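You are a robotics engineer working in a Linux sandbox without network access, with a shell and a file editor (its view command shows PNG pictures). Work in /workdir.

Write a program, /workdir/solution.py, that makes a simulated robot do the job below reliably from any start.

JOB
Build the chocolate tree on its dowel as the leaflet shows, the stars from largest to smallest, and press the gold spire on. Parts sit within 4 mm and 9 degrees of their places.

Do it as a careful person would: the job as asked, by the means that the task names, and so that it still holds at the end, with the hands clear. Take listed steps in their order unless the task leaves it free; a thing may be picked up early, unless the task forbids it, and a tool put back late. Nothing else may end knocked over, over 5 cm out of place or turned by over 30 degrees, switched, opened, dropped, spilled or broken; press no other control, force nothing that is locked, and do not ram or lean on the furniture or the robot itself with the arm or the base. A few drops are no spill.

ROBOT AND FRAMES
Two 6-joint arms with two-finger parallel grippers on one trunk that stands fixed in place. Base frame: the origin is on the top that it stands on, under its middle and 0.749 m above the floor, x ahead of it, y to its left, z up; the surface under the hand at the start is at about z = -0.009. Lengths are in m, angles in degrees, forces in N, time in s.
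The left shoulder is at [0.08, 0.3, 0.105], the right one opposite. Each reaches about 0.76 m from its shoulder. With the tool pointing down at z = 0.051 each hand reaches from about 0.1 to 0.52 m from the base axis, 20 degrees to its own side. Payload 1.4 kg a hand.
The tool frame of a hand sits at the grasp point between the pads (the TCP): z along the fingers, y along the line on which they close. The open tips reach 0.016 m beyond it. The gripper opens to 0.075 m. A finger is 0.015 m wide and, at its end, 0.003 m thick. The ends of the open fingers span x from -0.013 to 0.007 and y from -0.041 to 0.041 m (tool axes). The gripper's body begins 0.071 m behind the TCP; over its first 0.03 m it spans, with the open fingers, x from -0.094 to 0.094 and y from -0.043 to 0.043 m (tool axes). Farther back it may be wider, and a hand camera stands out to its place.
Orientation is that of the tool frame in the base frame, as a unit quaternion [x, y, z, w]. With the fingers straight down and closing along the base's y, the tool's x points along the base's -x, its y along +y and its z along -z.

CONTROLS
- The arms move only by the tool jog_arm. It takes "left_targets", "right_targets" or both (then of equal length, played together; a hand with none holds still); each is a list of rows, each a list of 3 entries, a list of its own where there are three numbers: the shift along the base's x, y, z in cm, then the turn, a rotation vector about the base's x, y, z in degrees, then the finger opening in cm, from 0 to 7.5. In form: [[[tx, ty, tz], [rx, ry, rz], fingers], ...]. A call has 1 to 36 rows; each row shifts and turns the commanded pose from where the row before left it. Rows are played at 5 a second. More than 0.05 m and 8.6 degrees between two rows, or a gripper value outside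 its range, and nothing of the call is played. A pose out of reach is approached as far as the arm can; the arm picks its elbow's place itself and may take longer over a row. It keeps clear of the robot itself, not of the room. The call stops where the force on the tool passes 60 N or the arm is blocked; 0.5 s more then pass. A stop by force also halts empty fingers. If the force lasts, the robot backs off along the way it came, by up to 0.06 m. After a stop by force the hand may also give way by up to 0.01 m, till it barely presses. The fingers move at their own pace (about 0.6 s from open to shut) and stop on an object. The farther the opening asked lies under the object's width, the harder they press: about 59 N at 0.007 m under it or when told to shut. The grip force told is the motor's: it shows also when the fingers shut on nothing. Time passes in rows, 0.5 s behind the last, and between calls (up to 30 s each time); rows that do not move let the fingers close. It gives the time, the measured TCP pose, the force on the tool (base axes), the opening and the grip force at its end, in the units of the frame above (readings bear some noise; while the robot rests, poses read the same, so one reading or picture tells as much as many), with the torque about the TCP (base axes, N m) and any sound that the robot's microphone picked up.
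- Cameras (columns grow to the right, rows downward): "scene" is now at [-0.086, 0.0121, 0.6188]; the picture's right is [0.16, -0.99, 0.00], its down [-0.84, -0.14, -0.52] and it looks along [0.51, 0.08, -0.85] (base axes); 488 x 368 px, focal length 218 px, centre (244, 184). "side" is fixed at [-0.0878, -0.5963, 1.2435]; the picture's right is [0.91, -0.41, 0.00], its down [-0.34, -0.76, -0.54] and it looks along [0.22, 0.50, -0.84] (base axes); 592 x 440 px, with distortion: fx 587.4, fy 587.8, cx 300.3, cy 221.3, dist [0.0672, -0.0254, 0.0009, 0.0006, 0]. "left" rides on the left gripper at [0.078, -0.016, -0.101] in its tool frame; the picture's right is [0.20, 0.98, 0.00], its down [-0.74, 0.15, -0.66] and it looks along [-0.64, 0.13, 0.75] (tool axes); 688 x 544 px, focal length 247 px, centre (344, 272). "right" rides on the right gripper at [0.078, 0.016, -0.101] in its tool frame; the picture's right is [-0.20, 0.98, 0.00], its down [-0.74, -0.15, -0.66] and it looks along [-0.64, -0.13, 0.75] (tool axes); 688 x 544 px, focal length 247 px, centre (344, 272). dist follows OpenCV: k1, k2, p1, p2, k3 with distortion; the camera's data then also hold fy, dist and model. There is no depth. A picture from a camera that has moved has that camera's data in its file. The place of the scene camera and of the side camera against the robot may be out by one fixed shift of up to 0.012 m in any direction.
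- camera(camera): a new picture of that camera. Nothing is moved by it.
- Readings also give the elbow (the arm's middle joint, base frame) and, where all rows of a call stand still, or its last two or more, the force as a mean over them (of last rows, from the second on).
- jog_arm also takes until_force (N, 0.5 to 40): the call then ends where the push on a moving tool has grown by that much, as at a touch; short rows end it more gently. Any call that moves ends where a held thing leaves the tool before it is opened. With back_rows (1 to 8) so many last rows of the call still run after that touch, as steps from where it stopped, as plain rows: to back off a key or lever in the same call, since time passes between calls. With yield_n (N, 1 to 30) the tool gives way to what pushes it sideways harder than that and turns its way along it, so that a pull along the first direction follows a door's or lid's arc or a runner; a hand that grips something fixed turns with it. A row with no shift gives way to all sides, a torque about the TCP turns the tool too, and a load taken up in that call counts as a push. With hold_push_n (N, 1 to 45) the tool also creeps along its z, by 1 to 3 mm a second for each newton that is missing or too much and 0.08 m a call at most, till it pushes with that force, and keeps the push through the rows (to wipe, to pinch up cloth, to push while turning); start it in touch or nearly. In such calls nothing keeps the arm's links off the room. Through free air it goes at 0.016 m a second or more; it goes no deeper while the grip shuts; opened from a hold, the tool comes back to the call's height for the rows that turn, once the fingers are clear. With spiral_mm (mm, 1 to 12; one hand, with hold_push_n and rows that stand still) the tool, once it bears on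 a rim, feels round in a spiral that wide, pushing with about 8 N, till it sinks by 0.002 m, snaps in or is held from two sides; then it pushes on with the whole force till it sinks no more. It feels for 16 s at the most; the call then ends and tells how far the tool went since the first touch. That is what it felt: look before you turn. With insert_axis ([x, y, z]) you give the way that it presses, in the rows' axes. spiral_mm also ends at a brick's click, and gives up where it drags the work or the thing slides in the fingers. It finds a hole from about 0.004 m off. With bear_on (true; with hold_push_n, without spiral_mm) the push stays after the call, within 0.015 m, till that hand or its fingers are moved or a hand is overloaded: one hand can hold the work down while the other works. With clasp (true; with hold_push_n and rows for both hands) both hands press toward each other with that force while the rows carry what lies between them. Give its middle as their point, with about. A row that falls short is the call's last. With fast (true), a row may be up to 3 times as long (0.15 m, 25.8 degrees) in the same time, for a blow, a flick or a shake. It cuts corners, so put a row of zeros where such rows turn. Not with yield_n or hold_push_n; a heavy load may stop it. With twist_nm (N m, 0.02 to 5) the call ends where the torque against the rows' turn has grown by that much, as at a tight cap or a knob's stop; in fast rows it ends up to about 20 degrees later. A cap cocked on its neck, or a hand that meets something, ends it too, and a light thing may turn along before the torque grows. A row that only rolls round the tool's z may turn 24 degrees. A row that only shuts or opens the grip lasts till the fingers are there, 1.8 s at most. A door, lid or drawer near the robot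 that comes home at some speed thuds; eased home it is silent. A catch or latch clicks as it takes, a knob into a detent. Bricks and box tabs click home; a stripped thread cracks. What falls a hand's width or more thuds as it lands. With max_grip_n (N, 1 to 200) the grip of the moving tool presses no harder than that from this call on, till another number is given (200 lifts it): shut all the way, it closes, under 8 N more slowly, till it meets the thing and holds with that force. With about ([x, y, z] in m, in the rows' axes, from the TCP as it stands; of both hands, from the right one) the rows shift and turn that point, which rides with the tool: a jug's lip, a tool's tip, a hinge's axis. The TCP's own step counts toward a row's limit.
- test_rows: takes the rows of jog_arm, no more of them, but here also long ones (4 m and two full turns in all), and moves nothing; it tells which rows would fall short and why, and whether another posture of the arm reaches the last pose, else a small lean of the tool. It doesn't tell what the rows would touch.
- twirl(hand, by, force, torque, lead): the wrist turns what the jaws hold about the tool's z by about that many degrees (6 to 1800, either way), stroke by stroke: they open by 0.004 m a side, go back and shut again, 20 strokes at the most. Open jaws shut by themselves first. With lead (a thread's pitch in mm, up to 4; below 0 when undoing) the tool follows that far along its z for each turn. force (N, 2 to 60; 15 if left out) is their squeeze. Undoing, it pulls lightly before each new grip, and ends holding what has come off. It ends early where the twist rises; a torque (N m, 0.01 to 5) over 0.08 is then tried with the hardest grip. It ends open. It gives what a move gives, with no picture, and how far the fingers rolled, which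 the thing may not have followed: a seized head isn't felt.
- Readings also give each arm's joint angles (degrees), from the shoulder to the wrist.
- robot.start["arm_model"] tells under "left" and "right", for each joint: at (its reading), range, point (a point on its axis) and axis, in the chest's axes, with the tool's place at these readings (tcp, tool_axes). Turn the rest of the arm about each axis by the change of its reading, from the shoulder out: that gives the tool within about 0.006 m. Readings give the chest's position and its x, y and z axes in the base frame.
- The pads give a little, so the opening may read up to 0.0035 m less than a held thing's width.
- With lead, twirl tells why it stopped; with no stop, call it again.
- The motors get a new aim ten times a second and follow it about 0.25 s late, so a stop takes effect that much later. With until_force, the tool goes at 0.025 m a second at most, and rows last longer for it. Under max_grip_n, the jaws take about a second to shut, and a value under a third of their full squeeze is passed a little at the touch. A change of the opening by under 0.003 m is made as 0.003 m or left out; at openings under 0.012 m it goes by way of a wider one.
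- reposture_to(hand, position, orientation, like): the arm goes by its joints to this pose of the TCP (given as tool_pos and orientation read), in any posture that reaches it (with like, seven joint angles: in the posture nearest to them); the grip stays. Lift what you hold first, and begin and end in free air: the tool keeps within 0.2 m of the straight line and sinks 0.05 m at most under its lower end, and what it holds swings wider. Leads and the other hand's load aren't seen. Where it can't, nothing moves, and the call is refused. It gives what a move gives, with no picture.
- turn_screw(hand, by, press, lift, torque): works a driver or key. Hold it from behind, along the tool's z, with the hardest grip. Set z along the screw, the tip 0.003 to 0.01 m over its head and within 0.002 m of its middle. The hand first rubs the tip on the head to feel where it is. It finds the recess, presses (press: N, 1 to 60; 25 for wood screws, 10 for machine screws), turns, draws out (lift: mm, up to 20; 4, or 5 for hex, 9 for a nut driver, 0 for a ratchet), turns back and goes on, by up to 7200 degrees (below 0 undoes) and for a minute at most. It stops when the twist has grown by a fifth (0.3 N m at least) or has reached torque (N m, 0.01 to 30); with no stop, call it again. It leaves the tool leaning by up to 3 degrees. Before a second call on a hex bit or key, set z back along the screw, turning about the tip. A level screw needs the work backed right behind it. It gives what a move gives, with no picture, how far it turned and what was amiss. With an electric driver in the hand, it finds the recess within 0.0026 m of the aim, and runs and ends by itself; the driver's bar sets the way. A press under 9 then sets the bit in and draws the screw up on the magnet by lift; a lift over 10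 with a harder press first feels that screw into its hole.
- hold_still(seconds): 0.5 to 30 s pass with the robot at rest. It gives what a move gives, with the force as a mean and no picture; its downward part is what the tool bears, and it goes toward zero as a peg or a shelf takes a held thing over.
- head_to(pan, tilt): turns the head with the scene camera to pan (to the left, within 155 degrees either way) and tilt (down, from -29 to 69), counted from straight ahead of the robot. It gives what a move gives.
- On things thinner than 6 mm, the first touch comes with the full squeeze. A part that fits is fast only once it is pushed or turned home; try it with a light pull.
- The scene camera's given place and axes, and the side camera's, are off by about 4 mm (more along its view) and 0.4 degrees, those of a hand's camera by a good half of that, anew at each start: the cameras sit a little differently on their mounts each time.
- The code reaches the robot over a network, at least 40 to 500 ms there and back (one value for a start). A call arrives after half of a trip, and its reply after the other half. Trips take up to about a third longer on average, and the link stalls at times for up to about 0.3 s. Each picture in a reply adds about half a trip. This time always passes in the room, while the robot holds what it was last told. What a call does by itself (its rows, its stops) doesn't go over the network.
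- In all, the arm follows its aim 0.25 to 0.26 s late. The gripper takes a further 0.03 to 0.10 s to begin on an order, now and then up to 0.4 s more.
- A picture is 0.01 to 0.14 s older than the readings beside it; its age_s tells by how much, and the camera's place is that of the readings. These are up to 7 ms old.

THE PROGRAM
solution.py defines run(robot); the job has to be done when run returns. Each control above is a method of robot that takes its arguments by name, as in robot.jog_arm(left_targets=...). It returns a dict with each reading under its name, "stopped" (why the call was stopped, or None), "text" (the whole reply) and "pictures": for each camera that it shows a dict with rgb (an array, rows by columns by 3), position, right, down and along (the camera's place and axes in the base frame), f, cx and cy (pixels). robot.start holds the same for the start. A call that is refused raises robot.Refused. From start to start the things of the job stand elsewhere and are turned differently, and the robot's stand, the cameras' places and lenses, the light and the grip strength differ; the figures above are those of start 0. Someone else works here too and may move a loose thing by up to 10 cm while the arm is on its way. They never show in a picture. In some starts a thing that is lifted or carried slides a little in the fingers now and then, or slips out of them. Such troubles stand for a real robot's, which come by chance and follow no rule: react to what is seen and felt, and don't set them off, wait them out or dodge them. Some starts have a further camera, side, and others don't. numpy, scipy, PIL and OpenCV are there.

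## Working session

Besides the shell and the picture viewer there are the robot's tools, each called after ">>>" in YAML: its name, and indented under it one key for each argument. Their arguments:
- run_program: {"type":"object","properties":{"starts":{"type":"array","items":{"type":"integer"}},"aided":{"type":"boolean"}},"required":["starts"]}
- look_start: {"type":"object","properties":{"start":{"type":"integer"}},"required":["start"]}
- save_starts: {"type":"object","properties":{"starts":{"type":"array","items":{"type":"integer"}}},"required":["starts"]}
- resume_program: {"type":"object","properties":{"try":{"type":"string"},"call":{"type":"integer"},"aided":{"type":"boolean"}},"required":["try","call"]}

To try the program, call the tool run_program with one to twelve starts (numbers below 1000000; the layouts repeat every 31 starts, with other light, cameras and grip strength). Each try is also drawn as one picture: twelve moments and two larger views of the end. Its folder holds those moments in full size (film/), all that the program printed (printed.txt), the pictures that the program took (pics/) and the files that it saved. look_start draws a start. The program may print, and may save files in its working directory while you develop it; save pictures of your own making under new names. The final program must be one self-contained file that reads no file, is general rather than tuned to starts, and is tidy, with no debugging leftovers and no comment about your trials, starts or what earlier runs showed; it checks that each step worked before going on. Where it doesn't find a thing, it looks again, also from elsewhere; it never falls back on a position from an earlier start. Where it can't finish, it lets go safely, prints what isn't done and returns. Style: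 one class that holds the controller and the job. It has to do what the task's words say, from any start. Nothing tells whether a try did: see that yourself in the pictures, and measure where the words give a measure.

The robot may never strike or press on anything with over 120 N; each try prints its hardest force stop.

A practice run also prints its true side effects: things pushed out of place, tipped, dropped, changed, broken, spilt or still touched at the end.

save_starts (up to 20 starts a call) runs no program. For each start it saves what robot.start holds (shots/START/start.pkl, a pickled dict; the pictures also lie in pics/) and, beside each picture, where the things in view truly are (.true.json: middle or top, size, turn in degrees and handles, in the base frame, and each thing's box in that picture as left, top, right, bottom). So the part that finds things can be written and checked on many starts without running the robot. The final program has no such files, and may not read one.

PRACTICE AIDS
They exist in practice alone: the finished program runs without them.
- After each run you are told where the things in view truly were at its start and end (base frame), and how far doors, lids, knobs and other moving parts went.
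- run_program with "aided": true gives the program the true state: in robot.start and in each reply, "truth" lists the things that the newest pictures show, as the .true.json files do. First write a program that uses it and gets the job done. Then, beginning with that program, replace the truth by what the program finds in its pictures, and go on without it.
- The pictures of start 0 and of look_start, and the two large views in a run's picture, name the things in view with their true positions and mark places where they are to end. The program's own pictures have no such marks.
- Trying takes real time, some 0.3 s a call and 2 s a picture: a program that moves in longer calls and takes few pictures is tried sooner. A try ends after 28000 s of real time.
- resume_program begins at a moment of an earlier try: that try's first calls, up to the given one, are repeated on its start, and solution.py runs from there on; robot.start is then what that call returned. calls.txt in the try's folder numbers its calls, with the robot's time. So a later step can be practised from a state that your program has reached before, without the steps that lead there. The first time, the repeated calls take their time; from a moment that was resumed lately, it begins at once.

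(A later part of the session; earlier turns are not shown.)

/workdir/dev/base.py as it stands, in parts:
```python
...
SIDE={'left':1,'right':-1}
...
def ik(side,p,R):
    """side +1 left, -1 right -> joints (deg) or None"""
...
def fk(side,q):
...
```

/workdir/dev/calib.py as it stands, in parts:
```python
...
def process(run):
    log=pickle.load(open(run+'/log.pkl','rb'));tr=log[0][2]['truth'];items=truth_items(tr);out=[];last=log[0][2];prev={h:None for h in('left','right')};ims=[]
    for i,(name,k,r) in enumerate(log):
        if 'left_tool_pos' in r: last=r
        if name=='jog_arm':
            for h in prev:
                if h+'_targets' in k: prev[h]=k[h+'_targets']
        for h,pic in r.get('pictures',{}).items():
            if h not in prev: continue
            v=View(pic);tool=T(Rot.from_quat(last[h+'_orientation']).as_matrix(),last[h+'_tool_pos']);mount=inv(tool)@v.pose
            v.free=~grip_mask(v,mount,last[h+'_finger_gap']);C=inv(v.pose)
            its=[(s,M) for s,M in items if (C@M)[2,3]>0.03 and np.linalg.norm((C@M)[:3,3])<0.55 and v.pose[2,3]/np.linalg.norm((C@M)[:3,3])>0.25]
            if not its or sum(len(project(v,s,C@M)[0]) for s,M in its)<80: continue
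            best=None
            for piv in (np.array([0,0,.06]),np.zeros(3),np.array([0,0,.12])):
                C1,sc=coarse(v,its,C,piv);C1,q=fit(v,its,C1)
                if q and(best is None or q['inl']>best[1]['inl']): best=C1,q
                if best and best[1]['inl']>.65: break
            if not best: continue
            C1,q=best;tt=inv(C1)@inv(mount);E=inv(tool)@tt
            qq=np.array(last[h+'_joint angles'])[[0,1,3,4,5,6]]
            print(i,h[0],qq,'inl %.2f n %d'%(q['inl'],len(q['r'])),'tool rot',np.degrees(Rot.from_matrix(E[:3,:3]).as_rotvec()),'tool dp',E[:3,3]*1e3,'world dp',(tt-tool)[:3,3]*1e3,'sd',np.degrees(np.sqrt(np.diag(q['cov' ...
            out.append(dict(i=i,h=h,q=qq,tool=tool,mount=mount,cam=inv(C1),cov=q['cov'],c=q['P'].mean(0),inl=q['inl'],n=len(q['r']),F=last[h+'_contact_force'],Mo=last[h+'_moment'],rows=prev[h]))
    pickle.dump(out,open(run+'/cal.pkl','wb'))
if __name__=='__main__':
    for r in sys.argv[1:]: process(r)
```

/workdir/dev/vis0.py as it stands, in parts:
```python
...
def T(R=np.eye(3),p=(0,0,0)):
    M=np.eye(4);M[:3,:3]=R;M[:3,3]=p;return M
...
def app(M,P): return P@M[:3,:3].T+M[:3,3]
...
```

```bash
cd /workdir; cat > dev/errfit.py <<'EOF'
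import sys;sys.path.insert(0,'dev')
from vis0 import *
from base import fk,SIDE
import pickle
from scipy.optimize import least_squares
np.set_printoptions(precision=2,suppress=True,linewidth=220)
def frames(side,q):
    """joint axes and points + tool pose"""
    th=-side*np.radians(q[0]);j2,j4,j5=np.radians(q[1:4]);lat=side*np.radians(q[4]-90)
    u=np.array([np.cos(th),np.sin(th),0]);n=np.array([-u[1],u[0],0]);k=np.array([0,0,1.])
    D=lambda t:np.sin(t)*u+np.cos(t)*k
    B=np.array([.06,.3*side,.105]);S=B+.02*u;E=S+.264*D(j2);F=E+.25224*D(j2+j4-np.radians(13.76));W=F+.0741*D(j2+j4+j5)
    p,R=fk(side,q)
    ax=np.array([-side*k,n,n,n,side*D(j2+j4+j5+np.pi/2),-side*R[:,2]])
    return np.array([B,S,E,F,W,W]),ax,T(R,p)
def grav(side,q):
    P,A,Tt=frames(side,q)
    ms=[(1.2,(P[1]+P[2])/2,1),(1.2,(P[2]+P[3])/2,2),(.4,(P[3]+P[4])/2,3),(.35,P[4],4),(.8,app(Tt,np.array([-.035,0,-.085])),5)]
    tau=np.zeros(6)
    for m,c,j in ms:
        for i in range(j+1): tau[i]+=np.cross(c-P[i],[0,0,-9.81*m])@A[i]
    return tau
def basis(d):
    side=SIDE[d['h']];q=d['q'];P,A,Tt=frames(side,q);cam=(d['tool']@d['mount']);c=cam[:3,3]
    tw=lambda a,p:np.r_[np.cross(a,c-p),a]
    J=np.array([tw(a,p) for a,p in zip(A,P)]);I=np.eye(3);tau=grav(side,q)
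    G={}
    G['bpos']=[np.r_[e,0,0,0] for e in I];G['brot']=[tw(e,P[0]) for e in I[:2]]
    G['off']=list(J)
    G['cpos']=[np.r_[Tt[:3,:3]@e,0,0,0] for e in I];G['crot']=[tw(Tt[:3,:3]@e,c) for e in I[:2]]
    G['gain']=list(J*np.radians(q-[0,25,72,0,90,0])[:,None])
    G['comp']=list((J*tau[:,None])[1:])
    G['gsign']=list((J*np.tanh(tau/.05)[:,None])[1:])
    G['sin']=list(J*np.sin(np.radians(q))[:,None])+list(J*np.cos(np.radians(q))[:,None])
    G['len']=[np.r_[(P[i+1]-P[i])/np.linalg.norm(P[i+1]-P[i]),0,0,0] for i in range(4)]
    G['dir']=list(J*d['dir'][:,None])
    G['dh']=[tw((P[i+1]-P[i])/np.linalg.norm(P[i+1]-P[i]),P[i]) for i in range(4)]+[tw(np.cross(A[i+1],(P[i+1]-P[i])/np.linalg.norm(P[i+1]-P[i])),P[i+1]) for i in range(3)]+[np.r_[A[1],0,0,0]]
    return G
def load(run,h):
    D=[d for d in pickle.load(open(run+'/cal.pkl','rb')) if d['h']==h]
    pq=D[0]['q']
    for d in D: d['dir']=np.clip((d['q']-pq)/.5,-1,1);pq=d['q']
    return [d for d in D if d['inl']>.8]
def resid(d):
    cam=d['tool']@d['mount'];return np.r_[d['cam'][:3,3]-cam[:3,3],Rot.from_matrix(d['cam'][:3,:3]@cam[:3,:3].T).as_rotvec()]
def fitm(D,keys,show=False):
    B=[np.array([v for k in keys for v in basis(d)[k]]).T for d in D];Y=[resid(d) for d in D]
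    # second order: iterate
    W=np.array([1e3]*3+[180/np.pi*3]*3)
    A=np.vstack([b*W[:,None] for b in B]);y=np.concatenate([v*W for v in Y]);w=np.ones(len(y))
    for it in range(8):
        x=np.linalg.solve(A.T@(A*w[:,None])+np.eye(A.shape[1])*300,A.T@(w*y));r=(y-A@x).reshape(-1,6)
        w=np.repeat(1/(1+(r**2).sum(1)/9),6)
    print('%-50s'%' '.join(keys),len(D),'med |pos| %.2f mm rot %.2f deg'%(np.median(np.linalg.norm(r[:,:3],axis=1)),np.median(np.linalg.norm(r[:,3:],axis=1))/3))
    if show:
        i=0
        for k in keys:
            n=len(basis(D[0])[k]);print('   ',k,x[i:i+n]*(1e3 if k in('bpos','cpos','len') else 180/np.pi));i+=n
    return x,r
if __name__=='__main__':
  for run,h in (('8','left'),('8','right'),('4','left'),('4','right'),('11','left'),('25','right')):
    D=load('runs/007_start'+run,h);print('==',run,h)
    b=['bpos','off','cpos','crot']
    fitm(D,b)
    for e in ('brot','gain','comp','gsign','sin','len','dir','dh'): fitm(D,b+[e])
    fitm(D,b+['brot','gain','comp','gsign','len','dir'],True)
EOF
python3 dev/errfit.py
```

```text
== 8 left
bpos off cpos crot                                 40 med |pos| 0.96 mm rot 0.41 deg
bpos off cpos crot brot                            40 med |pos| 1.09 mm rot 0.22 deg
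bpos off cpos crot gain                            40 med |pos| 0.86 mm rot 0.42 deg
bpos off cpos crot comp                            40 med |pos| 0.81 mm rot 0.42 deg
bpos off cpos crot gsign                           40 med |pos| 0.94 mm rot 0.40 deg
bpos off cpos crot sin                             40 med |pos| 0.87 mm rot 0.42 deg
bpos off cpos crot len                             40 med |pos| 0.84 mm rot 0.39 deg
bpos off cpos crot dir                             40 med |pos| 0.87 mm rot 0.37 deg
bpos off cpos crot dh                              40 med |pos| 1.02 mm rot 0.38 deg
bpos off cpos crot brot gain comp gsign len dir    40 med |pos| 0.77 mm rot 0.19 deg
    bpos [ 7.39 -5.6   1.71]
    off [ 0.98  0.22 -0.62  0.26 -3.51 -2.48]
    cpos [-0.87  1.53  2.32]
    crot [0.01 0.15]
    brot [-0.22 -0.71]
    gain [ 0.25 -0.    0.33  0.26  0.02 -0.1 ]
    comp [ 0.06  0.23  0.13 -0.33  0.05]
    gsign [ 0.22 -0.62  0.14  0.09  1.02]
    len [-1.7  -2.78 -1.96 -0.59]
    dir [-0.15 -0.01  0.    0.01  0.01  0.  ]
== 8 right
bpos off cpos crot                                 44 med |pos| 1.01 mm rot 0.31 deg
bpos off cpos crot brot                            44 med |pos| 1.00 mm rot 0.24 deg
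bpos off cpos crot gain                            44 med |pos| 0.86 mm rot 0.28 deg
bpos off cpos crot comp                            44 med |pos| 1.00 mm rot 0.29 deg
bpos off cpos crot gsign                           44 med |pos| 0.99 mm rot 0.30 deg
bpos off cpos crot sin                             44 med |pos| 0.84 mm rot 0.28 deg
bpos off cpos crot len                             44 med |pos| 0.91 mm rot 0.30 deg
bpos off cpos crot dir                             44 med |pos| 0.87 mm rot 0.22 deg
bpos off cpos crot dh                              44 med |pos| 0.97 mm rot 0.25 deg
bpos off cpos crot brot gain comp gsign len dir    44 med |pos| 0.83 mm rot 0.17 deg
    bpos [12.41  0.81 -0.45]
    off [ 0.04  0.26  0.15  1.5   0.58 -1.81]
    cpos [ 1.87 -1.32 -2.76]
    crot [-0.16  0.02]
    brot [-0.01 -0.63]
    gain [ 0.01 -0.28  0.36  0.67 -0.57  0.06]
    comp [ 0.09 -0.08  0.42  1.2   0.  ]
    gsign [ 0.11  0.15 -0.01  0.05  0.02]
    len [-0.07 -2.61 -2.48 -1.87]
    dir [-0.11  0.02  0.01 -0.01  0.02 -0.06]
== 4 left
bpos off cpos crot                                 37 med |pos| 0.89 mm rot 0.22 deg
bpos off cpos crot brot                            37 med |pos| 0.85 mm rot 0.17 deg
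bpos off cpos crot gain                            37 med |pos| 0.85 mm rot 0.23 deg
bpos off cpos crot comp                            37 med |pos| 0.91 mm rot 0.21 deg
bpos off cpos crot gsign                           37 med |pos| 0.90 mm rot 0.22 deg
bpos off cpos crot sin                             37 med |pos| 0.77 mm rot 0.23 deg
bpos off cpos crot len                             37 med |pos| 0.85 mm rot 0.22 deg
bpos off cpos crot dir                             37 med |pos| 0.91 mm rot 0.21 deg
bpos off cpos crot dh                              37 med |pos| 0.86 mm rot 0.23 deg
bpos off cpos crot brot gain comp gsign len dir    37 med |pos| 0.68 mm rot 0.14 deg
    bpos [ 9.15 -0.97  4.37]
    off [-0.15  0.56  0.23  1.05  0.67 -2.92]
    cpos [ 2.73  3.26 -3.28]
    crot [-0.27 -0.43]
    brot [ 0.28 -0.7 ]
    gain [ 0.1   1.07  0.92  0.69 -0.05  0.05]
    comp [ 0.01 -0.13  1.01  0.62 -0.  ]
    gsign [ 0.56  0.23  0.01  0.01 -0.03]
    len [ 2.   -1.81 -2.53  1.75]
    dir [-0.14 -0.03 -0.02  0.    0.07 -0.04]
== 4 right
bpos off cpos crot                                 34 med |pos| 1.05 mm rot 0.25 deg
bpos off cpos crot brot                            34 med |pos| 1.04 mm rot 0.19 deg
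bpos off cpos crot gain                            34 med |pos| 1.03 mm rot 0.23 deg
bpos off cpos crot comp                            34 med |pos| 1.02 mm rot 0.21 deg
bpos off cpos crot gsign                           34 med |pos| 1.08 mm rot 0.24 deg
bpos off cpos crot sin                             34 med |pos| 0.94 mm rot 0.26 deg
bpos off cpos crot len                             34 med |pos| 1.01 mm rot 0.25 deg
bpos off cpos crot dir                             34 med |pos| 0.87 mm rot 0.24 deg
bpos off cpos crot dh                              34 med |pos| 1.07 mm rot 0.22 deg
bpos off cpos crot brot gain comp gsign len dir    34 med |pos| 0.74 mm rot 0.11 deg
    bpos [5.76 0.28 0.54]
    off [-0.35  0.05  0.14 -0.51  1.26 -2.21]
    cpos [-3.66  0.57 -3.72]
    crot [-0.22  0.26]
    brot [-0.01 -0.91]
    gain [ 0.12  0.06 -0.09  0.52 -0.34  0.01]
    comp [ 0.05  0.15  0.6   0.17 -0.03]
    gsign [ 0.05  0.14  0.03  0.05 -0.68]
    len [-1.34  0.32  0.25  2.85]
    dir [-0.13 -0.05 -0.01 -0.02  0.05 -0.05]
== 11 left
bpos off cpos crot                                 35 med |pos| 1.45 mm rot 0.28 deg
bpos off cpos crot brot                            35 med |pos| 1.34 mm rot 0.27 deg
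bpos off cpos crot gain                            35 med |pos| 1.28 mm rot 0.26 deg
bpos off cpos crot comp                            35 med |pos| 1.35 mm rot 0.21 deg
bpos off cpos crot gsign                           35 med |pos| 1.49 mm rot 0.28 deg
bpos off cpos crot sin                             35 med |pos| 1.27 mm rot 0.24 deg
bpos off cpos crot len                             35 med |pos| 1.31 mm rot 0.26 deg
bpos off cpos crot dir                             35 med |pos| 1.14 mm rot 0.27 deg
bpos off cpos crot dh                              35 med |pos| 1.39 mm rot 0.29 deg
bpos off cpos crot brot gain comp gsign len dir    35 med |pos| 0.92 mm rot 0.19 deg
    bpos [16.44  5.11 -0.29]
    off [-0.23 -0.52  0.87  2.03  1.73  3.1 ]
    cpos [-0.87  1.61 -5.44]
    crot [-0.16 -0.27]
    brot [ 0.29 -0.13]
    gain [ 0.26  0.35  0.31  0.5  -0.03  0.14]
    comp [ 0.06 -0.17  1.08  0.11  0.02]
    gsign [-0.52  0.87 -0.01  0.08  0.35]
    len [-2.26  0.46 -0.09  5.74]
    dir [-0.15 -0.04 -0.   -0.01  0.06 -0.07]
== 25 right
bpos off cpos crot                                 33 med |pos| 1.46 mm rot 0.43 deg
bpos off cpos crot brot                            33 med |pos| 1.22 mm rot 0.32 deg
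bpos off cpos crot gain                            33 med |pos| 1.46 mm rot 0.45 deg
bpos off cpos crot comp                            33 med |pos| 1.33 mm rot 0.44 deg
bpos off cpos crot gsign                           33 med |pos| 1.42 mm rot 0.43 deg
bpos off cpos crot sin                             33 med |pos| 1.45 mm rot 0.45 deg
bpos off cpos crot len                             33 med |pos| 1.36 mm rot 0.44 deg
bpos off cpos crot dir                             33 med |pos| 1.28 mm rot 0.37 deg
bpos off cpos crot dh                              33 med |pos| 1.21 mm rot 0.40 deg
bpos off cpos crot brot gain comp gsign len dir    33 med |pos| 1.03 mm rot 0.20 deg
    bpos [ 4.29  3.48 -3.45]
    off [ 0.55  0.52  0.26  0.51 -1.3  -4.39]
    cpos [-3.64  1.15  3.13]
    crot [-0.04 -0.14]
    brot [ 0.12 -0.97]
    gain [-0.04  0.24  0.27  0.32 -0.09 -0.12]
    comp [-0.02 -0.11  0.31 -0.14 -0.07]
    gsign [ 0.52  0.26  0.08  0.15 -1.41]
    len [-0.57 -2.3  -0.18 -4.09]
    dir [-0.1  -0.06 -0.02 -0.02  0.07 -0.04]
```

```bash
cd /workdir; cat > dev/errfit2.py <<'EOF'
import sys;sys.path.insert(0,'dev')
from errfit import *
GR=dict(bpos=(3,.02),brot=(2,.02),off=(6,.05),cpos=(3,.004),crot=(3,.004),comp=(5,.01),dir=(6,.003),gain=(6,.01),len=(3,.003),tw=(3,.01),sin=(12,.01),bend=(3,.01))
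def unpack(x,keys):
    o={k:np.zeros(v[0]) for k,v in GR.items()};i=0
    for k in keys: n=GR[k][0];o[k]=x[i:i+n]*GR[k][1];i+=n
    return o
def tool(p,side,q,dr=np.zeros(6),tau=None):
    tau=grav(side,q) if tau is None else tau
    dq=p['off']+np.r_[0,p['comp']]*tau+p['dir']*dr+p['gain']*np.radians(q-[0,25,72,0,90,0])+p['sin'][:6]*np.sin(np.radians(q))+p['sin'][6:]*np.cos(np.radians(q))
    P,A,Tt=frames(side,q+np.degrees(dq))
    for i in range(3): e=(P[i+2]-P[i+1]);Tt[:3,3]+=e/np.linalg.norm(e)*p['len'][i]
    R=rot(np.r_[p['brot'],0]+p['bend'][0]*A[1]*tau[1])
    return T(R,P[0]-R@P[0]+p['bpos'])@Tt@T(p=p['tw'])
def model(p,d):
    return tool(p,SIDE[d['h']],d['q'],d['dir'],d['tau'])@d['mount']@T(rot(p['crot']),p['cpos'])
def fit2(D,keys,show=True):
    for d in D:
        d['tau']=grav(SIDE[d['h']],d['q'])
        d['L']=np.linalg.cholesky(np.linalg.inv(d['cov']*4+np.diag([.0005]*3+[.002]*3)**2)).T
    def res(x):
        p=unpack(x,keys);o=[]
        for d in D:
            E=inv(model(p,d))@d['cam'];o.append(np.r_[app(E,d['c'])-d['c'],cv2.Rodrigues(E[:3,:3])[0][:,0]])
        return np.array(o)
    f=lambda x:np.r_[np.concatenate([d['L']@r for d,r in zip(D,res(x))]),x]
    s=least_squares(f,np.zeros(sum(GR[k][0] for k in keys)),loss='soft_l1',f_scale=2,max_nfev=12);r=res(s.x);p=unpack(s.x,keys)
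    print('%-45s'%' '.join(keys[5:]),'cost %.0f'%s.cost,'med pos',np.median(abs(r[:,:3]),0)*1e3,'rot',np.degrees(np.median(abs(r[:,3:]),0)))
    if show: print('    ',*[f'{k} {p[k]*(1e3 if k in("bpos","cpos","len","tw") else 180/np.pi)}' for k in keys])
    return p
if __name__=='__main__':
  out={}
  for run,h in (('8','left'),('8','right'),('4','left'),('4','right'),('11','left'),('25','right')):
    D=load('runs/007_start'+run,h);print('==',run,h)
    b=['bpos','brot','off','cpos','crot']
    fit2(D,b,0);fit2(D,b+['dir'],0)
    out[run,h]=fit2(D,b+['dir','comp'])
    for e in ('gain','len','sin'): fit2(D,b+['dir','comp',e],e!='sin')
  pickle.dump(out,open('dev/params.pkl','wb'))
EOF
time python3 dev/errfit2.py
```

```text
== 8 left
                                              cost 150 med pos [0.75 0.42 0.34] rot [0.1  0.16 0.07]
dir                                           cost 106 med pos [0.45 0.34 0.24] rot [0.09 0.1  0.04]
dir comp                                      cost 83 med pos [0.36 0.16 0.22] rot [0.1  0.09 0.06]
     bpos [ 6.26 -4.46  3.45] brot [-0.24 -0.97] off [ 1.22  0.32  0.86  0.27  3.46 -2.27] cpos [ 1.66 -3.15  3.77] crot [-0. -0. -0.] dir [-0.12 -0.03 -0.01  0.   -0.03 -0.02] comp [ 0.05  0.03  0.41 -0.87  0.01]
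dir comp gain                                 cost 80 med pos [0.4  0.2  0.21] rot [0.1  0.09 0.05]
     bpos [ 6.31 -4.5   2.87] brot [-0.23 -0.97] off [ 1.2   0.74  0.62  0.39  3.47 -2.29] cpos [ 1.66 -2.97  3.64] crot [ 0.06 -0.01 -0.01] dir [-0.13 -0.03 -0.01 -0.   -0.02 -0.01] comp [-0.    0.06  0.35  0.01  0.  ] gain [ 0.03  0.44  0.03 -0.04 -0.34 -0.09]
dir comp len                                  cost 83 med pos [0.33 0.15 0.22] rot [0.1  0.09 0.06]
     bpos [ 6.35 -4.47  3.36] brot [-0.23 -0.96] off [ 1.23  0.38  0.72  0.28  3.46 -2.27] cpos [ 1.67 -3.24  3.81] crot [-0.01 -0.   -0.  ] dir [-0.12 -0.03 -0.01  0.   -0.02 -0.02] comp [ 0.04  0.05  0.39 -0.9   0.01] len [ 0.06 -0.29 -0.12]
dir comp sin                                  cost 80 med pos [0.41 0.21 0.25] rot [0.09 0.08 0.06]
== 8 right
                                              cost 207 med pos [0.64 0.28 0.37] rot [0.11 0.16 0.1 ]
dir                                           cost 140 med pos [0.38 0.28 0.31] rot [0.11 0.1  0.09]
dir comp                                      cost 126 med pos [0.39 0.32 0.25] rot [0.11 0.11 0.06]
     bpos [12.08 -1.01 -2.14] brot [ 0.   -0.82] off [ 0.11  0.62 -0.51  2.77 -0.73 -1.78] cpos [-1.02 -0.31 -2.38] crot [0.13 0.05 0.03] dir [-0.15 -0.   -0.    0.   -0.03 -0.02] comp [ 0.04  0.08  0.22 -0.26 -0.  ]
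dir comp gain                                 cost 121 med pos [0.36 0.29 0.28] rot [0.11 0.11 0.05]
     bpos [12.41 -0.85 -0.79] brot [-0.   -0.83] off [ 0.07  1.18 -0.52  2.39 -0.74 -1.69] cpos [-0.94 -0.81 -2.26] crot [0.05 0.03 0.01] dir [-0.16 -0.   -0.01  0.   -0.04 -0.05] comp [-0.02  0.12  0.35 -0.27 -0.  ] gain [ 0.07  0.53  0.05  0.17 -0.06  0.14]
dir comp len                                  cost 125 med pos [0.39 0.29 0.22] rot [0.11 0.11 0.06]
     bpos [12.28 -0.86 -2.35] brot [-0.02 -0.81] off [ 0.11  0.71 -0.85  2.8  -0.74 -1.78] cpos [-1.09 -0.22 -2.38] crot [0.12 0.05 0.03] dir [-0.15 -0.   -0.    0.01 -0.03 -0.02] comp [ 0.03  0.13  0.16 -0.32 -0.01] len [ 0.17 -0.72  0.05]
dir comp sin                                  cost 120 med pos [0.35 0.28 0.29] rot [0.11 0.12 0.05]
== 4 left
                                              cost 103 med pos [0.53 0.27 0.22] rot [0.14 0.09 0.09]
dir                                           cost 75 med pos [0.41 0.21 0.24] rot [0.13 0.08 0.06]
dir comp                                      cost 67 med pos [0.4  0.23 0.23] rot [0.09 0.07 0.05]
     bpos [ 8.7  -0.71 -0.64] brot [ 0.24 -0.82] off [-0.13  0.46 -0.2   2.2  -0.61 -2.96] cpos [ 3.47  0.93 -4.03] crot [-0.37  0.13  0.1 ] dir [-0.13 -0.03  0.01  0.01 -0.06 -0.05] comp [ 0.04  0.06  0.32 -0.66  0.01]
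dir comp gain                                 cost 64 med pos [0.33 0.21 0.25] rot [0.09 0.07 0.05]
     bpos [ 9.01 -0.95 -0.36] brot [ 0.24 -0.8 ] off [-0.17  0.4  -0.24  1.93 -0.58 -2.97] cpos [ 3.52  1.34 -4.32] crot [-0.37  0.11  0.09] dir [-0.15 -0.03  0.02  0.   -0.06 -0.04] comp [ 0.04  0.13  0.36 -0.08  0.01] gain [ 0.13  0.05 -0.12  0.08 -0.2  -0.01]
dir comp len                                  cost 67 med pos [0.31 0.25 0.22] rot [0.09 0.07 0.05]
     bpos [ 8.66 -0.75 -0.48] brot [ 0.24 -0.82] off [-0.13  0.43 -0.18  2.21 -0.6  -2.96] cpos [ 3.47  0.96 -4.08] crot [-0.37  0.13  0.1 ] dir [-0.13 -0.03  0.01  0.01 -0.06 -0.05] comp [ 0.04  0.06  0.34 -0.63 -0.  ] len [-0.26  0.16  0.05]
dir comp sin                                  cost 63 med pos [0.38 0.21 0.26] rot [0.09 0.08 0.05]
== 4 right
                                              cost 102 med pos [0.57 0.21 0.46] rot [0.1  0.09 0.07]
dir                                           cost 66 med pos [0.28 0.21 0.35] rot [0.11 0.07 0.08]
dir comp                                      cost 56 med pos [0.21 0.14 0.25] rot [0.14 0.07 0.08]
     bpos [ 4.73  0.84 -2.24] brot [-0.01 -1.08] off [-0.37  0.37  0.33  0.86 -1.26 -2.22] cpos [0.93 2.89 1.09] crot [0.26 0.13 0.09] dir [-0.13  0.   -0.01  0.02 -0.06 -0.04] comp [ 0.04 -0.    0.4  -0.15 -0.02]
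dir comp gain                                 cost 54 med pos [0.2  0.15 0.22] rot [0.14 0.07 0.07]
     bpos [ 4.94  0.85 -1.33] brot [-0.02 -1.07] off [-0.4   0.4   0.23  0.3  -1.28 -2.25] cpos [1.   3.12 0.94] crot [0.27 0.13 0.09] dir [-0.14 -0.01 -0.    0.02 -0.06 -0.04] comp [ 0.04  0.07  0.51  0.16 -0.02] gain [ 0.08  0.14 -0.02  0.23 -0.09  0.  ]
dir comp len                                  cost 55 med pos [0.24 0.14 0.22] rot [0.13 0.07 0.08]
     bpos [ 4.79  0.86 -1.21] brot [-0.02 -1.06] off [-0.36  0.28  0.23  0.85 -1.25 -2.22] cpos [0.85 3.14 0.94] crot [0.26 0.14 0.1 ] dir [-0.13  0.   -0.    0.02 -0.06 -0.05] comp [ 0.05  0.02  0.48 -0.1  -0.02] len [ 0.21 -0.17  1.57]
dir comp sin                                  cost 51 med pos [0.16 0.18 0.16] rot [0.13 0.06 0.08]
== 11 left
                                              cost 151 med pos [0.72 0.48 0.48] rot [0.17 0.13 0.12]
dir                                           cost 110 med pos [0.37 0.5  0.35] rot [0.17 0.11 0.11]
dir comp                                      cost 90 med pos [0.38 0.27 0.4 ] rot [0.14 0.11 0.07]
     bpos [12.67  5.29 -4.63] brot [ 0.13 -0.55] off [-0.19 -0.55  1.4   2.76 -1.68  3.  ] cpos [ 1.46  3.44 -1.35] crot [-0.02  0.05  0.01] dir [-0.12 -0.03 -0.02 -0.   -0.04 -0.08] comp [ 0.05 -0.14  0.47 -0.55  0.02]
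dir comp gain                                 cost 86 med pos [0.36 0.31 0.31] rot [0.12 0.11 0.07]
     bpos [12.99  5.17 -2.85] brot [ 0.13 -0.55] off [-0.21 -0.82  1.71  2.   -1.68  3.  ] cpos [ 1.52  3.09 -1.18] crot [-0.02  0.05  0.01] dir [-0.12 -0.04 -0.03 -0.01 -0.04 -0.07] comp [ 0.09 -0.15  0.68 -0.14  0.02] gain [ 0.08 -0.03  0.18  0.35 -0.18  0.01]
dir comp len                                  cost 86 med pos [0.4  0.29 0.34] rot [0.11 0.11 0.07]
     bpos [12.67  5.22 -3.46] brot [ 0.14 -0.52] off [-0.17 -0.83  1.58  2.7  -1.67  3.02] cpos [ 1.74  3.15 -1.31] crot [-0.03  0.04 -0.  ] dir [-0.12 -0.04 -0.03 -0.01 -0.04 -0.08] comp [ 0.07 -0.14  0.58 -0.5   0.02] len [1.17 0.49 1.89]
dir comp sin                                  cost 84 med pos [0.4  0.32 0.33] rot [0.12 0.11 0.08]
== 25 right
                                              cost 136 med pos [0.6  0.32 0.48] rot [0.18 0.15 0.1 ]
dir                                           cost 82 med pos [0.27 0.32 0.35] rot [0.17 0.05 0.12]
dir comp                                      cost 79 med pos [0.2  0.38 0.32] rot [0.15 0.05 0.12]
     bpos [ 4.85  4.28 -3.5 ] brot [ 0.16 -0.94] off [ 0.31  0.12  0.52  0.99  1.26 -4.61] cpos [1.99 2.31 3.44] crot [-0.05  0.03 -0.02] dir [-0.12 -0.    0.01 -0.02 -0.03 -0.12] comp [ 0.03  0.    0.13 -0.29  0.  ]
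dir comp gain                                 cost 75 med pos [0.21 0.35 0.3 ] rot [0.17 0.06 0.11]
     bpos [ 4.4   4.35 -3.69] brot [ 0.17 -0.96] off [ 0.29  0.44  0.48  0.94  1.28 -4.61] cpos [2.14 2.33 3.51] crot [-0.05  0.05 -0.01] dir [-0.12 -0.    0.01 -0.02 -0.03 -0.07] comp [ 0.   -0.02  0.13 -0.02 -0.  ] gain [-0.1   0.22  0.1   0.06 -0.16 -0.1 ]
dir comp len                                  cost 78 med pos [0.23 0.33 0.32] rot [0.18 0.06 0.11]
     bpos [ 4.96  4.32 -5.2 ] brot [ 0.16 -0.95] off [ 0.29  0.29  0.37  1.07  1.27 -4.62] cpos [2.07 1.85 3.81] crot [-0.07  0.04 -0.01] dir [-0.12 -0.01  0.01 -0.02 -0.03 -0.11] comp [ 0.02  0.   -0.01 -0.42 -0.  ] len [ 0.21 -0.19 -1.96]
dir comp sin                                  cost 73 med pos [0.2  0.36 0.31] rot [0.16 0.06 0.11]
real	1m28.314s
user	1m33.607s
sys	0m0.173s
```

```bash
cd /workdir; cat > dev/band.py <<'EOF'
import sys;sys.path.insert(0,'dev')
from errfit import *
from base import ik
for st in (8,4,11,25):
  log=pickle.load(open(f'runs/007_start{st}/log.pkl','rb'))
  for h in SIDE:
    r=log[0][2];p=np.array(r[h+'_tool_pos']);R=Rot.from_quat(r[h+'_orientation']).as_matrix();X=[];qp=ik(SIDE[h],p,R);qr0=qp
    for n,k,r in log[1:]:
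        if n!='jog_arm' or h+'_targets' not in k: continue
        for t,w,g in k[h+'_targets']: p=p+np.array(t)/100;R=rot(np.radians(w))@R
        qc=ik(SIDE[h],p,R);qr=np.array(r[h+'_joint angles'])[[0,1,3,4,5,6]]
        qk=ik(SIDE[h],np.array(r[h+'_tool_pos']),Rot.from_quat(r[h+'_orientation']).as_matrix())
        X.append((qc-qp,qr-qc,grav(SIDE[h],qr),qk-qr));qp=qc
    X=np.array(X);print(st,h,'ik-read',X[:,3].mean(0),X[:,3].std(0))
    for j in range(6):
        b=abs(X[:,0,j])>2.5;A=np.c_[np.ones(b.sum()),np.sign(X[b,0,j]),X[b,2,j]];c=np.linalg.lstsq(A,X[b,1,j],rcond=None)[0]
        print('   j',j,'const,dir,tau',c,'sd %.2f'%(X[b,1,j]-A@c).std(),'small:',' '.join('%.1f:%.2f'%(a,e) for a,e in X[~b][:9,:2,j]))
EOF
python3 dev/band.py; cat runs/007_start8/calls.txt | head -20;  python3 -c "
import pickle
l=pickle.load(open('runs/007_start8/log.pkl','rb'))
print(l[5][2]['text']);print(l[6][2]['text'])"; sed -n '/START 8 /,/START 9 /p' dev/lay.txt
```

```text
8 left ik-read [-0.    0.   -0.03  0.03 -0.01 -0.01] [0.05 0.05 0.05 0.06 0.07 0.07]
   j 0 const,dir,tau [ 0.24 -0.05  0.  ] sd 0.15 small: -0.2:0.50 1.7:-0.00 1.8:0.25 -2.2:0.23 0.2:0.06 -0.7:0.39 0.9:0.20 -0.3:0.25 1.1:0.19
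   j 1 const,dir,tau [-0.04 -0.11 -0.02] sd 0.18 small: 0.3:-0.35 2.4:-0.39 1.1:-0.10 -0.7:0.24 1.2:-0.11 1.9:0.04 2.1:-0.52 -1.4:0.25 -1.8:0.17
   j 2 const,dir,tau [ 1.17 -0.06 -0.2 ] sd 0.20 small: 0.8:0.17 -1.8:-0.10 -0.8:0.12 -1.3:-0.54 1.3:-0.27 -0.3:0.57 0.4:-0.42 -0.0:-0.28 -1.2:-0.10
   j 3 const,dir,tau [-0.08 -0.16  0.3 ] sd 0.23 small: -1.6:0.12 0.7:-0.09 1.9:-0.41 -0.8:0.30 2.0:0.21 -0.4:0.34 -0.6:-0.41 0.5:0.18 -0.9:0.45
   j 4 const,dir,tau [ 0.11 -0.31 -0.23] sd 0.18 small: 0.3:0.10 0.3:0.16 1.1:-0.31 0.6:0.22 1.3:-0.13 -2.5:0.56 1.5:-0.43 1.9:-0.23 -0.9:0.17
   j 5 const,dir,tau [  0.05  -0.25 -23.1 ] sd 0.19 small: -0.5:0.20 -2.4:0.45 0.3:-0.03 2.3:0.01 2.1:-0.53 0.7:-0.21 -1.3:0.11 -1.6:0.26 0.0:0.50
8 right ik-read [ 0.01  0.   -0.03  0.04  0.01  0.  ] [0.05 0.06 0.08 0.07 0.07 0.07]
   j 0 const,dir,tau [0.1  0.02 0.  ] sd 0.19 small: -0.2:0.10 0.3:0.01 0.8:0.04 -0.6:0.36 -0.6:0.29 0.3:-0.05 1.6:-0.29 0.0:-0.03 -1.9:0.06
   j 1 const,dir,tau [-0.33 -0.17  0.  ] sd 0.18 small: 1.1:-0.25 1.1:-0.20 -1.6:-0.07 -0.4:-0.40 -0.0:-0.48 -1.4:-0.51 1.6:-0.55 0.0:-0.55 -0.7:-0.52
   j 2 const,dir,tau [ 1.81 -0.14 -0.26] sd 0.28 small: -0.4:0.30 -0.4:0.21 1.6:-0.07 1.6:0.33 -2.3:0.74 1.2:0.22 -1.8:0.41 0.5:0.25 0.6:0.28
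   j 3 const,dir,tau [-0.21 -0.26  0.35] sd 0.20 small: 1.6:-0.67 0.7:-0.34 -2.2:0.23 -0.3:0.50 -1.9:-0.13 -0.5:0.17 -0.2:-0.10 -0.6:-0.35 -0.0:0.06
   j 4 const,dir,tau [ 0.13 -0.36  0.35] sd 0.14 small: 0.3:0.10 -1.6:0.21 -1.0:0.39 -1.9:0.46 -0.4:0.22 -1.4:0.25 0.2:0.01 -1.0:0.43 1.9:-0.14
   j 5 const,dir,tau [  0.04  -0.36 -10.29] sd 0.21 small: -0.5:0.30 0.9:-0.01 0.5:-0.05 -0.3:0.21 1.5:-0.02 -0.1:0.08 0.2:-0.18 -0.8:0.25 -1.2:0.27
4 left ik-read [-0.   -0.   -0.04  0.04  0.02  0.01] [0.05 0.05 0.06 0.06 0.06 0.07]
   j 0 const,dir,tau [-0.09 -0.13  0.  ] sd 0.19 small: -0.2:-0.10 -1.6:0.31 1.9:-0.04 1.0:-0.17 2.0:-0.40 -1.5:-0.43 0.0:0.15 -1.0:-0.10 -1.4:-0.01
   j 1 const,dir,tau [ 0.32 -0.09 -0.04] sd 0.23 small: 1.3:-0.19 -1.8:-0.05 -0.2:-0.01 -0.5:0.16 -1.9:0.08 -1.3:0.47 0.7:0.08 0.7:-0.14 0.0:0.21
   j 2 const,dir,tau [ 1.82 -0.14 -0.34] sd 0.25 small: 0.6:0.27 2.1:-0.05 -1.2:0.31 1.4:0.13 -1.5:0.26 0.2:-0.21 -0.8:0.29 0.0:-0.03 -1.0:-0.02
   j 3 const,dir,tau [-0.07 -0.24  0.01] sd 0.16 small: 1.3:-0.56 -0.5:0.07 -1.8:0.15 -0.4:0.04 -1.5:-0.00 1.2:-0.26 -2.0:-0.01 1.8:-0.75 0.0:-0.33
   j 4 const,dir,tau [-0.02 -0.26 -0.6 ] sd 0.15 small: 0.3:-0.10 0.3:-0.04 1.1:-0.03 -0.5:0.29 0.2:-0.15 -1.1:0.31 0.3:-0.25 -0.5:0.06 0.2:-0.56
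   j 5 const,dir,tau [ -0.2   -0.32 -41.65] sd 0.23 small: -0.4:0.20 1.2:-0.14 1.7:-0.45 1.3:-0.63 0.0:-0.27 -0.8:-0.55 1.7:-0.79 0.0:0.01 0.1:-0.18
4 right ik-read [-0.   -0.01 -0.02  0.02 -0.01 -0.01] [0.06 0.06 0.06 0.06 0.07 0.06]
   j 0 const,dir,tau [-0.05 -0.03  0.  ] sd 0.17 small: -0.2:0.00 0.2:-0.09 0.5:-0.09 0.2:-0.08 1.2:-0.03 0.0:0.08 1.1:0.04 0.7:0.10 -0.5:-0.05
   j 1 const,dir,tau [-0.2  -0.1   0.02] sd 0.14 small: 2.3:-0.24 -0.7:0.22 -0.4:0.02 -2.3:-0.07 -0.4:-0.29 -0.1:-0.36 0.0:-0.22 -0.3:-0.30 -1.0:-0.00
   j 2 const,dir,tau [ 1.07 -0.08 -0.17] sd 0.17 small: -1.3:-0.09 -2.3:0.27 0.3:0.05 1.1:0.00 -0.6:0.19 0.0:0.12 -0.2:0.16 -1.0:0.10 1.3:-0.14
   j 3 const,dir,tau [-0.   -0.28  0.  ] sd 0.18 small: -2.2:0.40 0.2:0.06 0.8:-0.13 0.0:-0.12 0.8:-0.32 -0.5:0.03 -2.3:0.47 1.0:-0.58 -1.6:0.36
   j 4 const,dir,tau [-0.1  -0.36  0.2 ] sd 0.17 small: 0.3:-0.10 2.4:-0.11 2.4:-0.28 1.2:-0.48 0.4:-0.00 0.0:-0.41 -0.2:0.11 1.0:-0.28 2.3:-0.59
   j 5 const,dir,tau [ -0.04  -0.33 -34.49] sd 0.21 small: -0.6:0.20 -1.3:0.29 0.8:-0.13 0.0:-0.02 1.5:-0.29 0.9:-0.14 -2.0:0.30 -0.6:0.48 0.5:-0.24
11 left ik-read [ 0.   -0.01 -0.02  0.03 -0.01  0.01] [0.06 0.05 0.07 0.06 0.07 0.06]
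   j 0 const,dir,tau [ 0.15 -0.12  0.  ] sd 0.16 small: -0.3:0.10 -0.2:-0.02 -0.9:0.13 1.8:0.24 -0.8:0.06 1.2:0.07 0.5:-0.01 1.3:-0.04 -2.4:0.09
   j 1 const,dir,tau [-0.3  -0.17  0.04] sd 0.15 small: -0.7:0.07 -1.5:-0.44 -0.5:-0.46 0.1:-0.10 2.4:0.28 -0.4:-0.05 -2.1:-0.38 0.6:-0.12 0.4:-0.11
   j 2 const,dir,tau [ 0.56 -0.11 -0.08] sd 0.19 small: -1.1:0.20 0.4:0.32 -0.2:0.02 -1.7:-0.52 2.2:-0.11 -2.0:0.01 -0.3:0.15 -0.2:0.03 1.6:-0.17
   j 3 const,dir,tau [-0.07 -0.22  0.07] sd 0.19 small: 0.2:-0.15 -0.8:-0.02 1.2:-0.28 -0.6:0.07 -0.6:0.60 -0.5:0.65 -0.9:0.46 1.4:-0.06 -0.5:0.21
   j 4 const,dir,tau [ 0.08 -0.3   0.19] sd 0.17 small: 0.3:0.30 0.4:-0.05 1.4:0.18 -0.4:0.02 -1.8:0.36 0.3:-0.01 1.1:-0.08 1.1:-0.36 -0.4:0.17
   j 5 const,dir,tau [ 0.13 -0.41  2.14] sd 0.21 small: -0.5:0.30 1.8:-0.08 2.2:-0.53 -0.5:0.36 -1.0:0.80 -1.3:0.47 0.2:-0.28 -0.5:0.26 1.7:-0.45
11 right ik-read [ 0.   -0.   -0.03  0.03  0.01  0.01] [0.06 0.06 0.1  0.08 0.07 0.06]
   j 0 const,dir,tau [-0.06  0.03  0.  ] sd 0.20 small: -0.2:-0.20 0.7:-0.28 0.9:0.24 0.2:0.28 0.3:0.10 -0.5:0.03 1.5:0.14 -1.8:0.45 1.7:-0.36
   j 1 const,dir,tau [ 0.04 -0.1  -0.03] sd 0.19 small: -1.7:0.34 -2.2:-0.11 1.0:-0.23 -0.5:-0.08 0.5:-0.01 2.3:-0.11 -0.1:-0.17 1.2:-0.23 1.9:-0.57
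   j 2 const,dir,tau [ 0.81 -0.15 -0.12] sd 0.26 small: -0.8:0.00 0.6:0.27 0.7:0.14 -1.9:0.16 -2.3:0.26 0.1:0.37 -1.0:0.24 -1.8:-0.03 1.2:0.30
   j 3 const,dir,tau [-0.02 -0.22  0.17] sd 0.25 small: -0.5:-0.03 0.1:-0.18 -0.4:0.36 -2.0:0.08 1.9:-0.13 0.3:-0.12 0.1:-0.39 -1.2:0.49 0.7:-0.32
   j 4 const,dir,tau [-0.09 -0.23 -0.3 ] sd 0.19 small: 0.2:-0.30 -1.4:0.02 0.3:0.05 1.2:-0.09 -2.5:0.50 -2.0:0.42 -1.0:0.27 0.7:-0.10 -0.3:0.00
   j 5 const,dir,tau [ -0.1   -0.2  -40.65] sd 0.27 small: -0.5:0.20 1.8:-0.37 1.1:-0.13 0.3:0.08 0.1:0.25 2.5:-0.31 -0.2:-0.16 -2.5:0.61 -2.0:0.28
25 left ik-read [ 0.   -0.02 -0.01  0.01  0.   -0.  ] [0.05 0.05 0.07 0.07 0.07 0.06]
   j 0 const,dir,tau [-0.06 -0.08  0.  ] sd 0.21 small: -0.3:0.20 -0.4:-0.19 -0.7:0.12 -0.5:0.02 0.2:0.08 0.5:0.03 -0.6:-0.02 1.1:-0.01 0.5:0.31
   j 1 const,dir,tau [-0.08 -0.09  0.02] sd 0.22 small: -0.4:0.19 0.3:0.09 0.8:0.34 1.4:-0.19 0.3:-0.02 1.4:0.07 -2.0:0.23 1.7:0.20 0.9:-0.18
   j 2 const,dir,tau [ 1.01 -0.11 -0.15] sd 0.28 small: -0.4:-0.33 -1.0:-0.26 1.0:0.22 0.0:-0.20 1.9:0.35 -0.4:0.02 1.1:0.18 -2.4:0.59 0.4:0.40
   j 3 const,dir,tau [-0.15 -0.36  0.13] sd 0.21 small: -0.4:0.02 -2.0:0.19 -2.1:0.81 -1.1:0.03 0.6:-0.52 -1.2:-0.17 -1.1:0.20 1.7:-0.45 1.6:-1.20
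   j 4 const,dir,tau [-0.08 -0.23 -1.42] sd 0.21 small: 0.3:0.10 0.1:0.01 -0.8:-0.14 -2.2:0.75 1.3:-0.35 -2.4:0.31 -1.0:-0.10 1.9:-0.53 0.6:0.22
   j 5 const,dir,tau [-0.03 -0.38 42.53] sd 0.21 small: -0.5:0.30 -1.5:0.24 -0.2:0.14 -0.8:0.32 -2.1:0.50 -1.4:0.48 0.9:-0.00 1.0:-0.59 0.7:-0.31
25 right ik-read [ 0.    0.   -0.03  0.04 -0.    0.01] [0.04 0.09 0.15 0.1  0.06 0.06]
   j 0 const,dir,tau [ 0.21 -0.08  0.  ] sd 0.24 small: -0.2:0.10 0.3:0.07 -2.0:0.24 1.8:-0.01 -1.6:0.43 2.2:0.01 -1.8:0.29 1.2:0.10 -1.7:0.36
   j 1 const,dir,tau [ 0.07 -0.14  0.  ] sd 0.22 small: -2.0:0.29 -0.1:0.00 -1.1:0.02 -0.5:0.95 -1.0:0.05 -0.6:-0.25 -0.3:0.29 0.5:0.18 -2.2:0.60
   j 2 const,dir,tau [-0.68 -0.08  0.11] sd 0.27 small: -1.2:0.31 0.7:-1.68 -0.1:0.18 -0.2:-0.04 0.0:-0.15 -1.9:-0.66 1.1:-0.27 1.2:-0.10 0.0:-0.16
   j 3 const,dir,tau [-0.03 -0.17  0.15] sd 0.22 small: 0.4:-0.22 0.6:1.19 -1.5:0.37 0.7:-0.44 -0.6:0.35 0.8:-0.29 -1.0:0.40 0.5:0.05 1.8:-0.41
   j 4 const,dir,tau [ 0.03 -0.32 -0.59] sd 0.20 small: 0.2:-0.10 -0.7:0.53 -2.2:0.24 0.3:0.13 -0.7:0.10 -0.6:0.10 -2.3:0.29 -1.7:0.43 -2.3:0.69
   j 5 const,dir,tau [ 0.16 -0.43 15.34] sd 0.24 small: -0.8:0.20 1.7:0.00 -0.5:0.48 1.2:-0.42 0.1:0.36 1.5:-0.16 -2.0:0.53 -2.2:0.26 -0.8:0.36
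1 1.7 s jog_arm
2 3.5 s jog_arm
3 7.2 s jog_arm
4 7.5 s camera
5 14.6 s jog_arm
6 14.9 s camera
7 19.8 s jog_arm
8 20.1 s camera
9 21.6 s jog_arm
10 21.9 s camera
11 26.2 s jog_arm
12 26.5 s camera
13 32.2 s jog_arm
14 32.4 s camera
15 37.2 s jog_arm
16 37.4 s camera
17 38.9 s jog_arm
18 39.2 s camera
19 43.7 s jog_arm
20 44.0 s camera
clock: 14.6
left_tool_pos: [0.2432, -0.0544, 0.1161]
left_orientation: [0.554, 0.778, -0.171, 0.241]
left_contact_force: [-0.9, 2.0, 0.0]
left_moment: [0.07, -0.03, 0.07]
left_finger_gap: 0.0751
left_gripper_force: 0.1
left_joint angles: [61.3, 6.4, 0.0, 103.7, 35.8, 84.7, -8.0]
left_elbow: [0.0841, 0.2559, 0.3671]
right_tool_pos: [0.3289, -0.2997, 0.1994]
right_orientation: [0.002, 0.978, 0.0, 0.21]
right_contact_force: [2.4, 0.7, 2.5]
right_moment: [-0.03, 0.04, -0.02]
right_finger_gap: 0.0751
right_gripper_force: 0.0
right_joint angles: [0.1, -11.3, 0.0, 98.3, 68.6, 90.1, 0.3]
right_elbow: [0.028, -0.3001, 0.3639]
left joints allow a turn about the tool's z of: [110.0, -130.0]
chest position: [0.0002, 0.0, 0.105]
chest axes: [[1.0, 0.0, 0.0], [0.0, 1.0, 0.0], [0.0, 0.0, 1.0]]
head pan, tilt: [-5.6, 56.3]
taken
START 8 ['scene', 'right', 'left', 'side'] [-5.6, 56.3] [0.3987, 0.2972, 0.1314] [0.3997, -0.2972, 0.1308]
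    chocolate star [0.399, -0.431, 0.005] [0.132, 0.117, 0.012] -133.0 0 [-0.001, 0.011]
    chocolate star [0.373, 0.047, 0.005] [0.116, 0.103, 0.012] -101.0 0 [-0.001, 0.011]
    chocolate star [0.252, 0.392, 0.005] [0.1, 0.089, 0.012] 38.0 0 [-0.001, 0.011]
    chocolate star [0.184, -0.084, 0.005] [0.086, 0.077, 0.012] 85.0 0 [-0.001, 0.011]
    chocolate star [0.454, 0.277, 0.005] [0.072, 0.065, 0.012] 65.0 0 [-0.001, 0.011]
    chocolate star [0.078, -0.129, 0.005] [0.058, 0.052, 0.012] 34.0 0 [-0.001, 0.011]
    e tree leaflet [0.645, 0.195, 0.132] [0.42, 0.193, 0.265] -93.0 0 [-0.001, 0.264]
    hocolate trunk [0.212, 0.097, 0.012] [0.038, 0.038, 0.026] -54.0 0 [-0.001, 0.025]
    gold spire     [0.274, -0.295, 0.012] [0.027, 0.027, 0.068] 178.0 88 [-0.002, 0.027]
    rble tree foot [0.493, -0.149, 0.102] [0.15, 0.15, 0.206] -22.0 0 [-0.001, 0.205]
    chocolate ring [0.259, 0.174, 0.006] [0.028, 0.028, 0.014] 57.0 0 [-0.001, 0.013]
    chocolate ring [0.374, 0.197, 0.006] [0.028, 0.028, 0.014] 178.0 0 [-0.001, 0.013]
    chocolate ring [0.248, -0.436, 0.006] [0.028, 0.028, 0.014] 70.0 0 [-0.001, 0.013]
    chocolate ring [0.29, -0.081, 0.006] [0.028, 0.028, 0.014] -101.0 0 [-0.001, 0.013]
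    chocolate ring [0.483, 0.366, 0.006] [0.028, 0.028, 0.014] 83.0 0 [-0.001, 0.013]
START 9 ['scene', 'right', 'left', 'side'] [8.5, 60.6] [0.3974, 0.2974, 0.1322] [0.3976, -0.2974, 0.1312]
```

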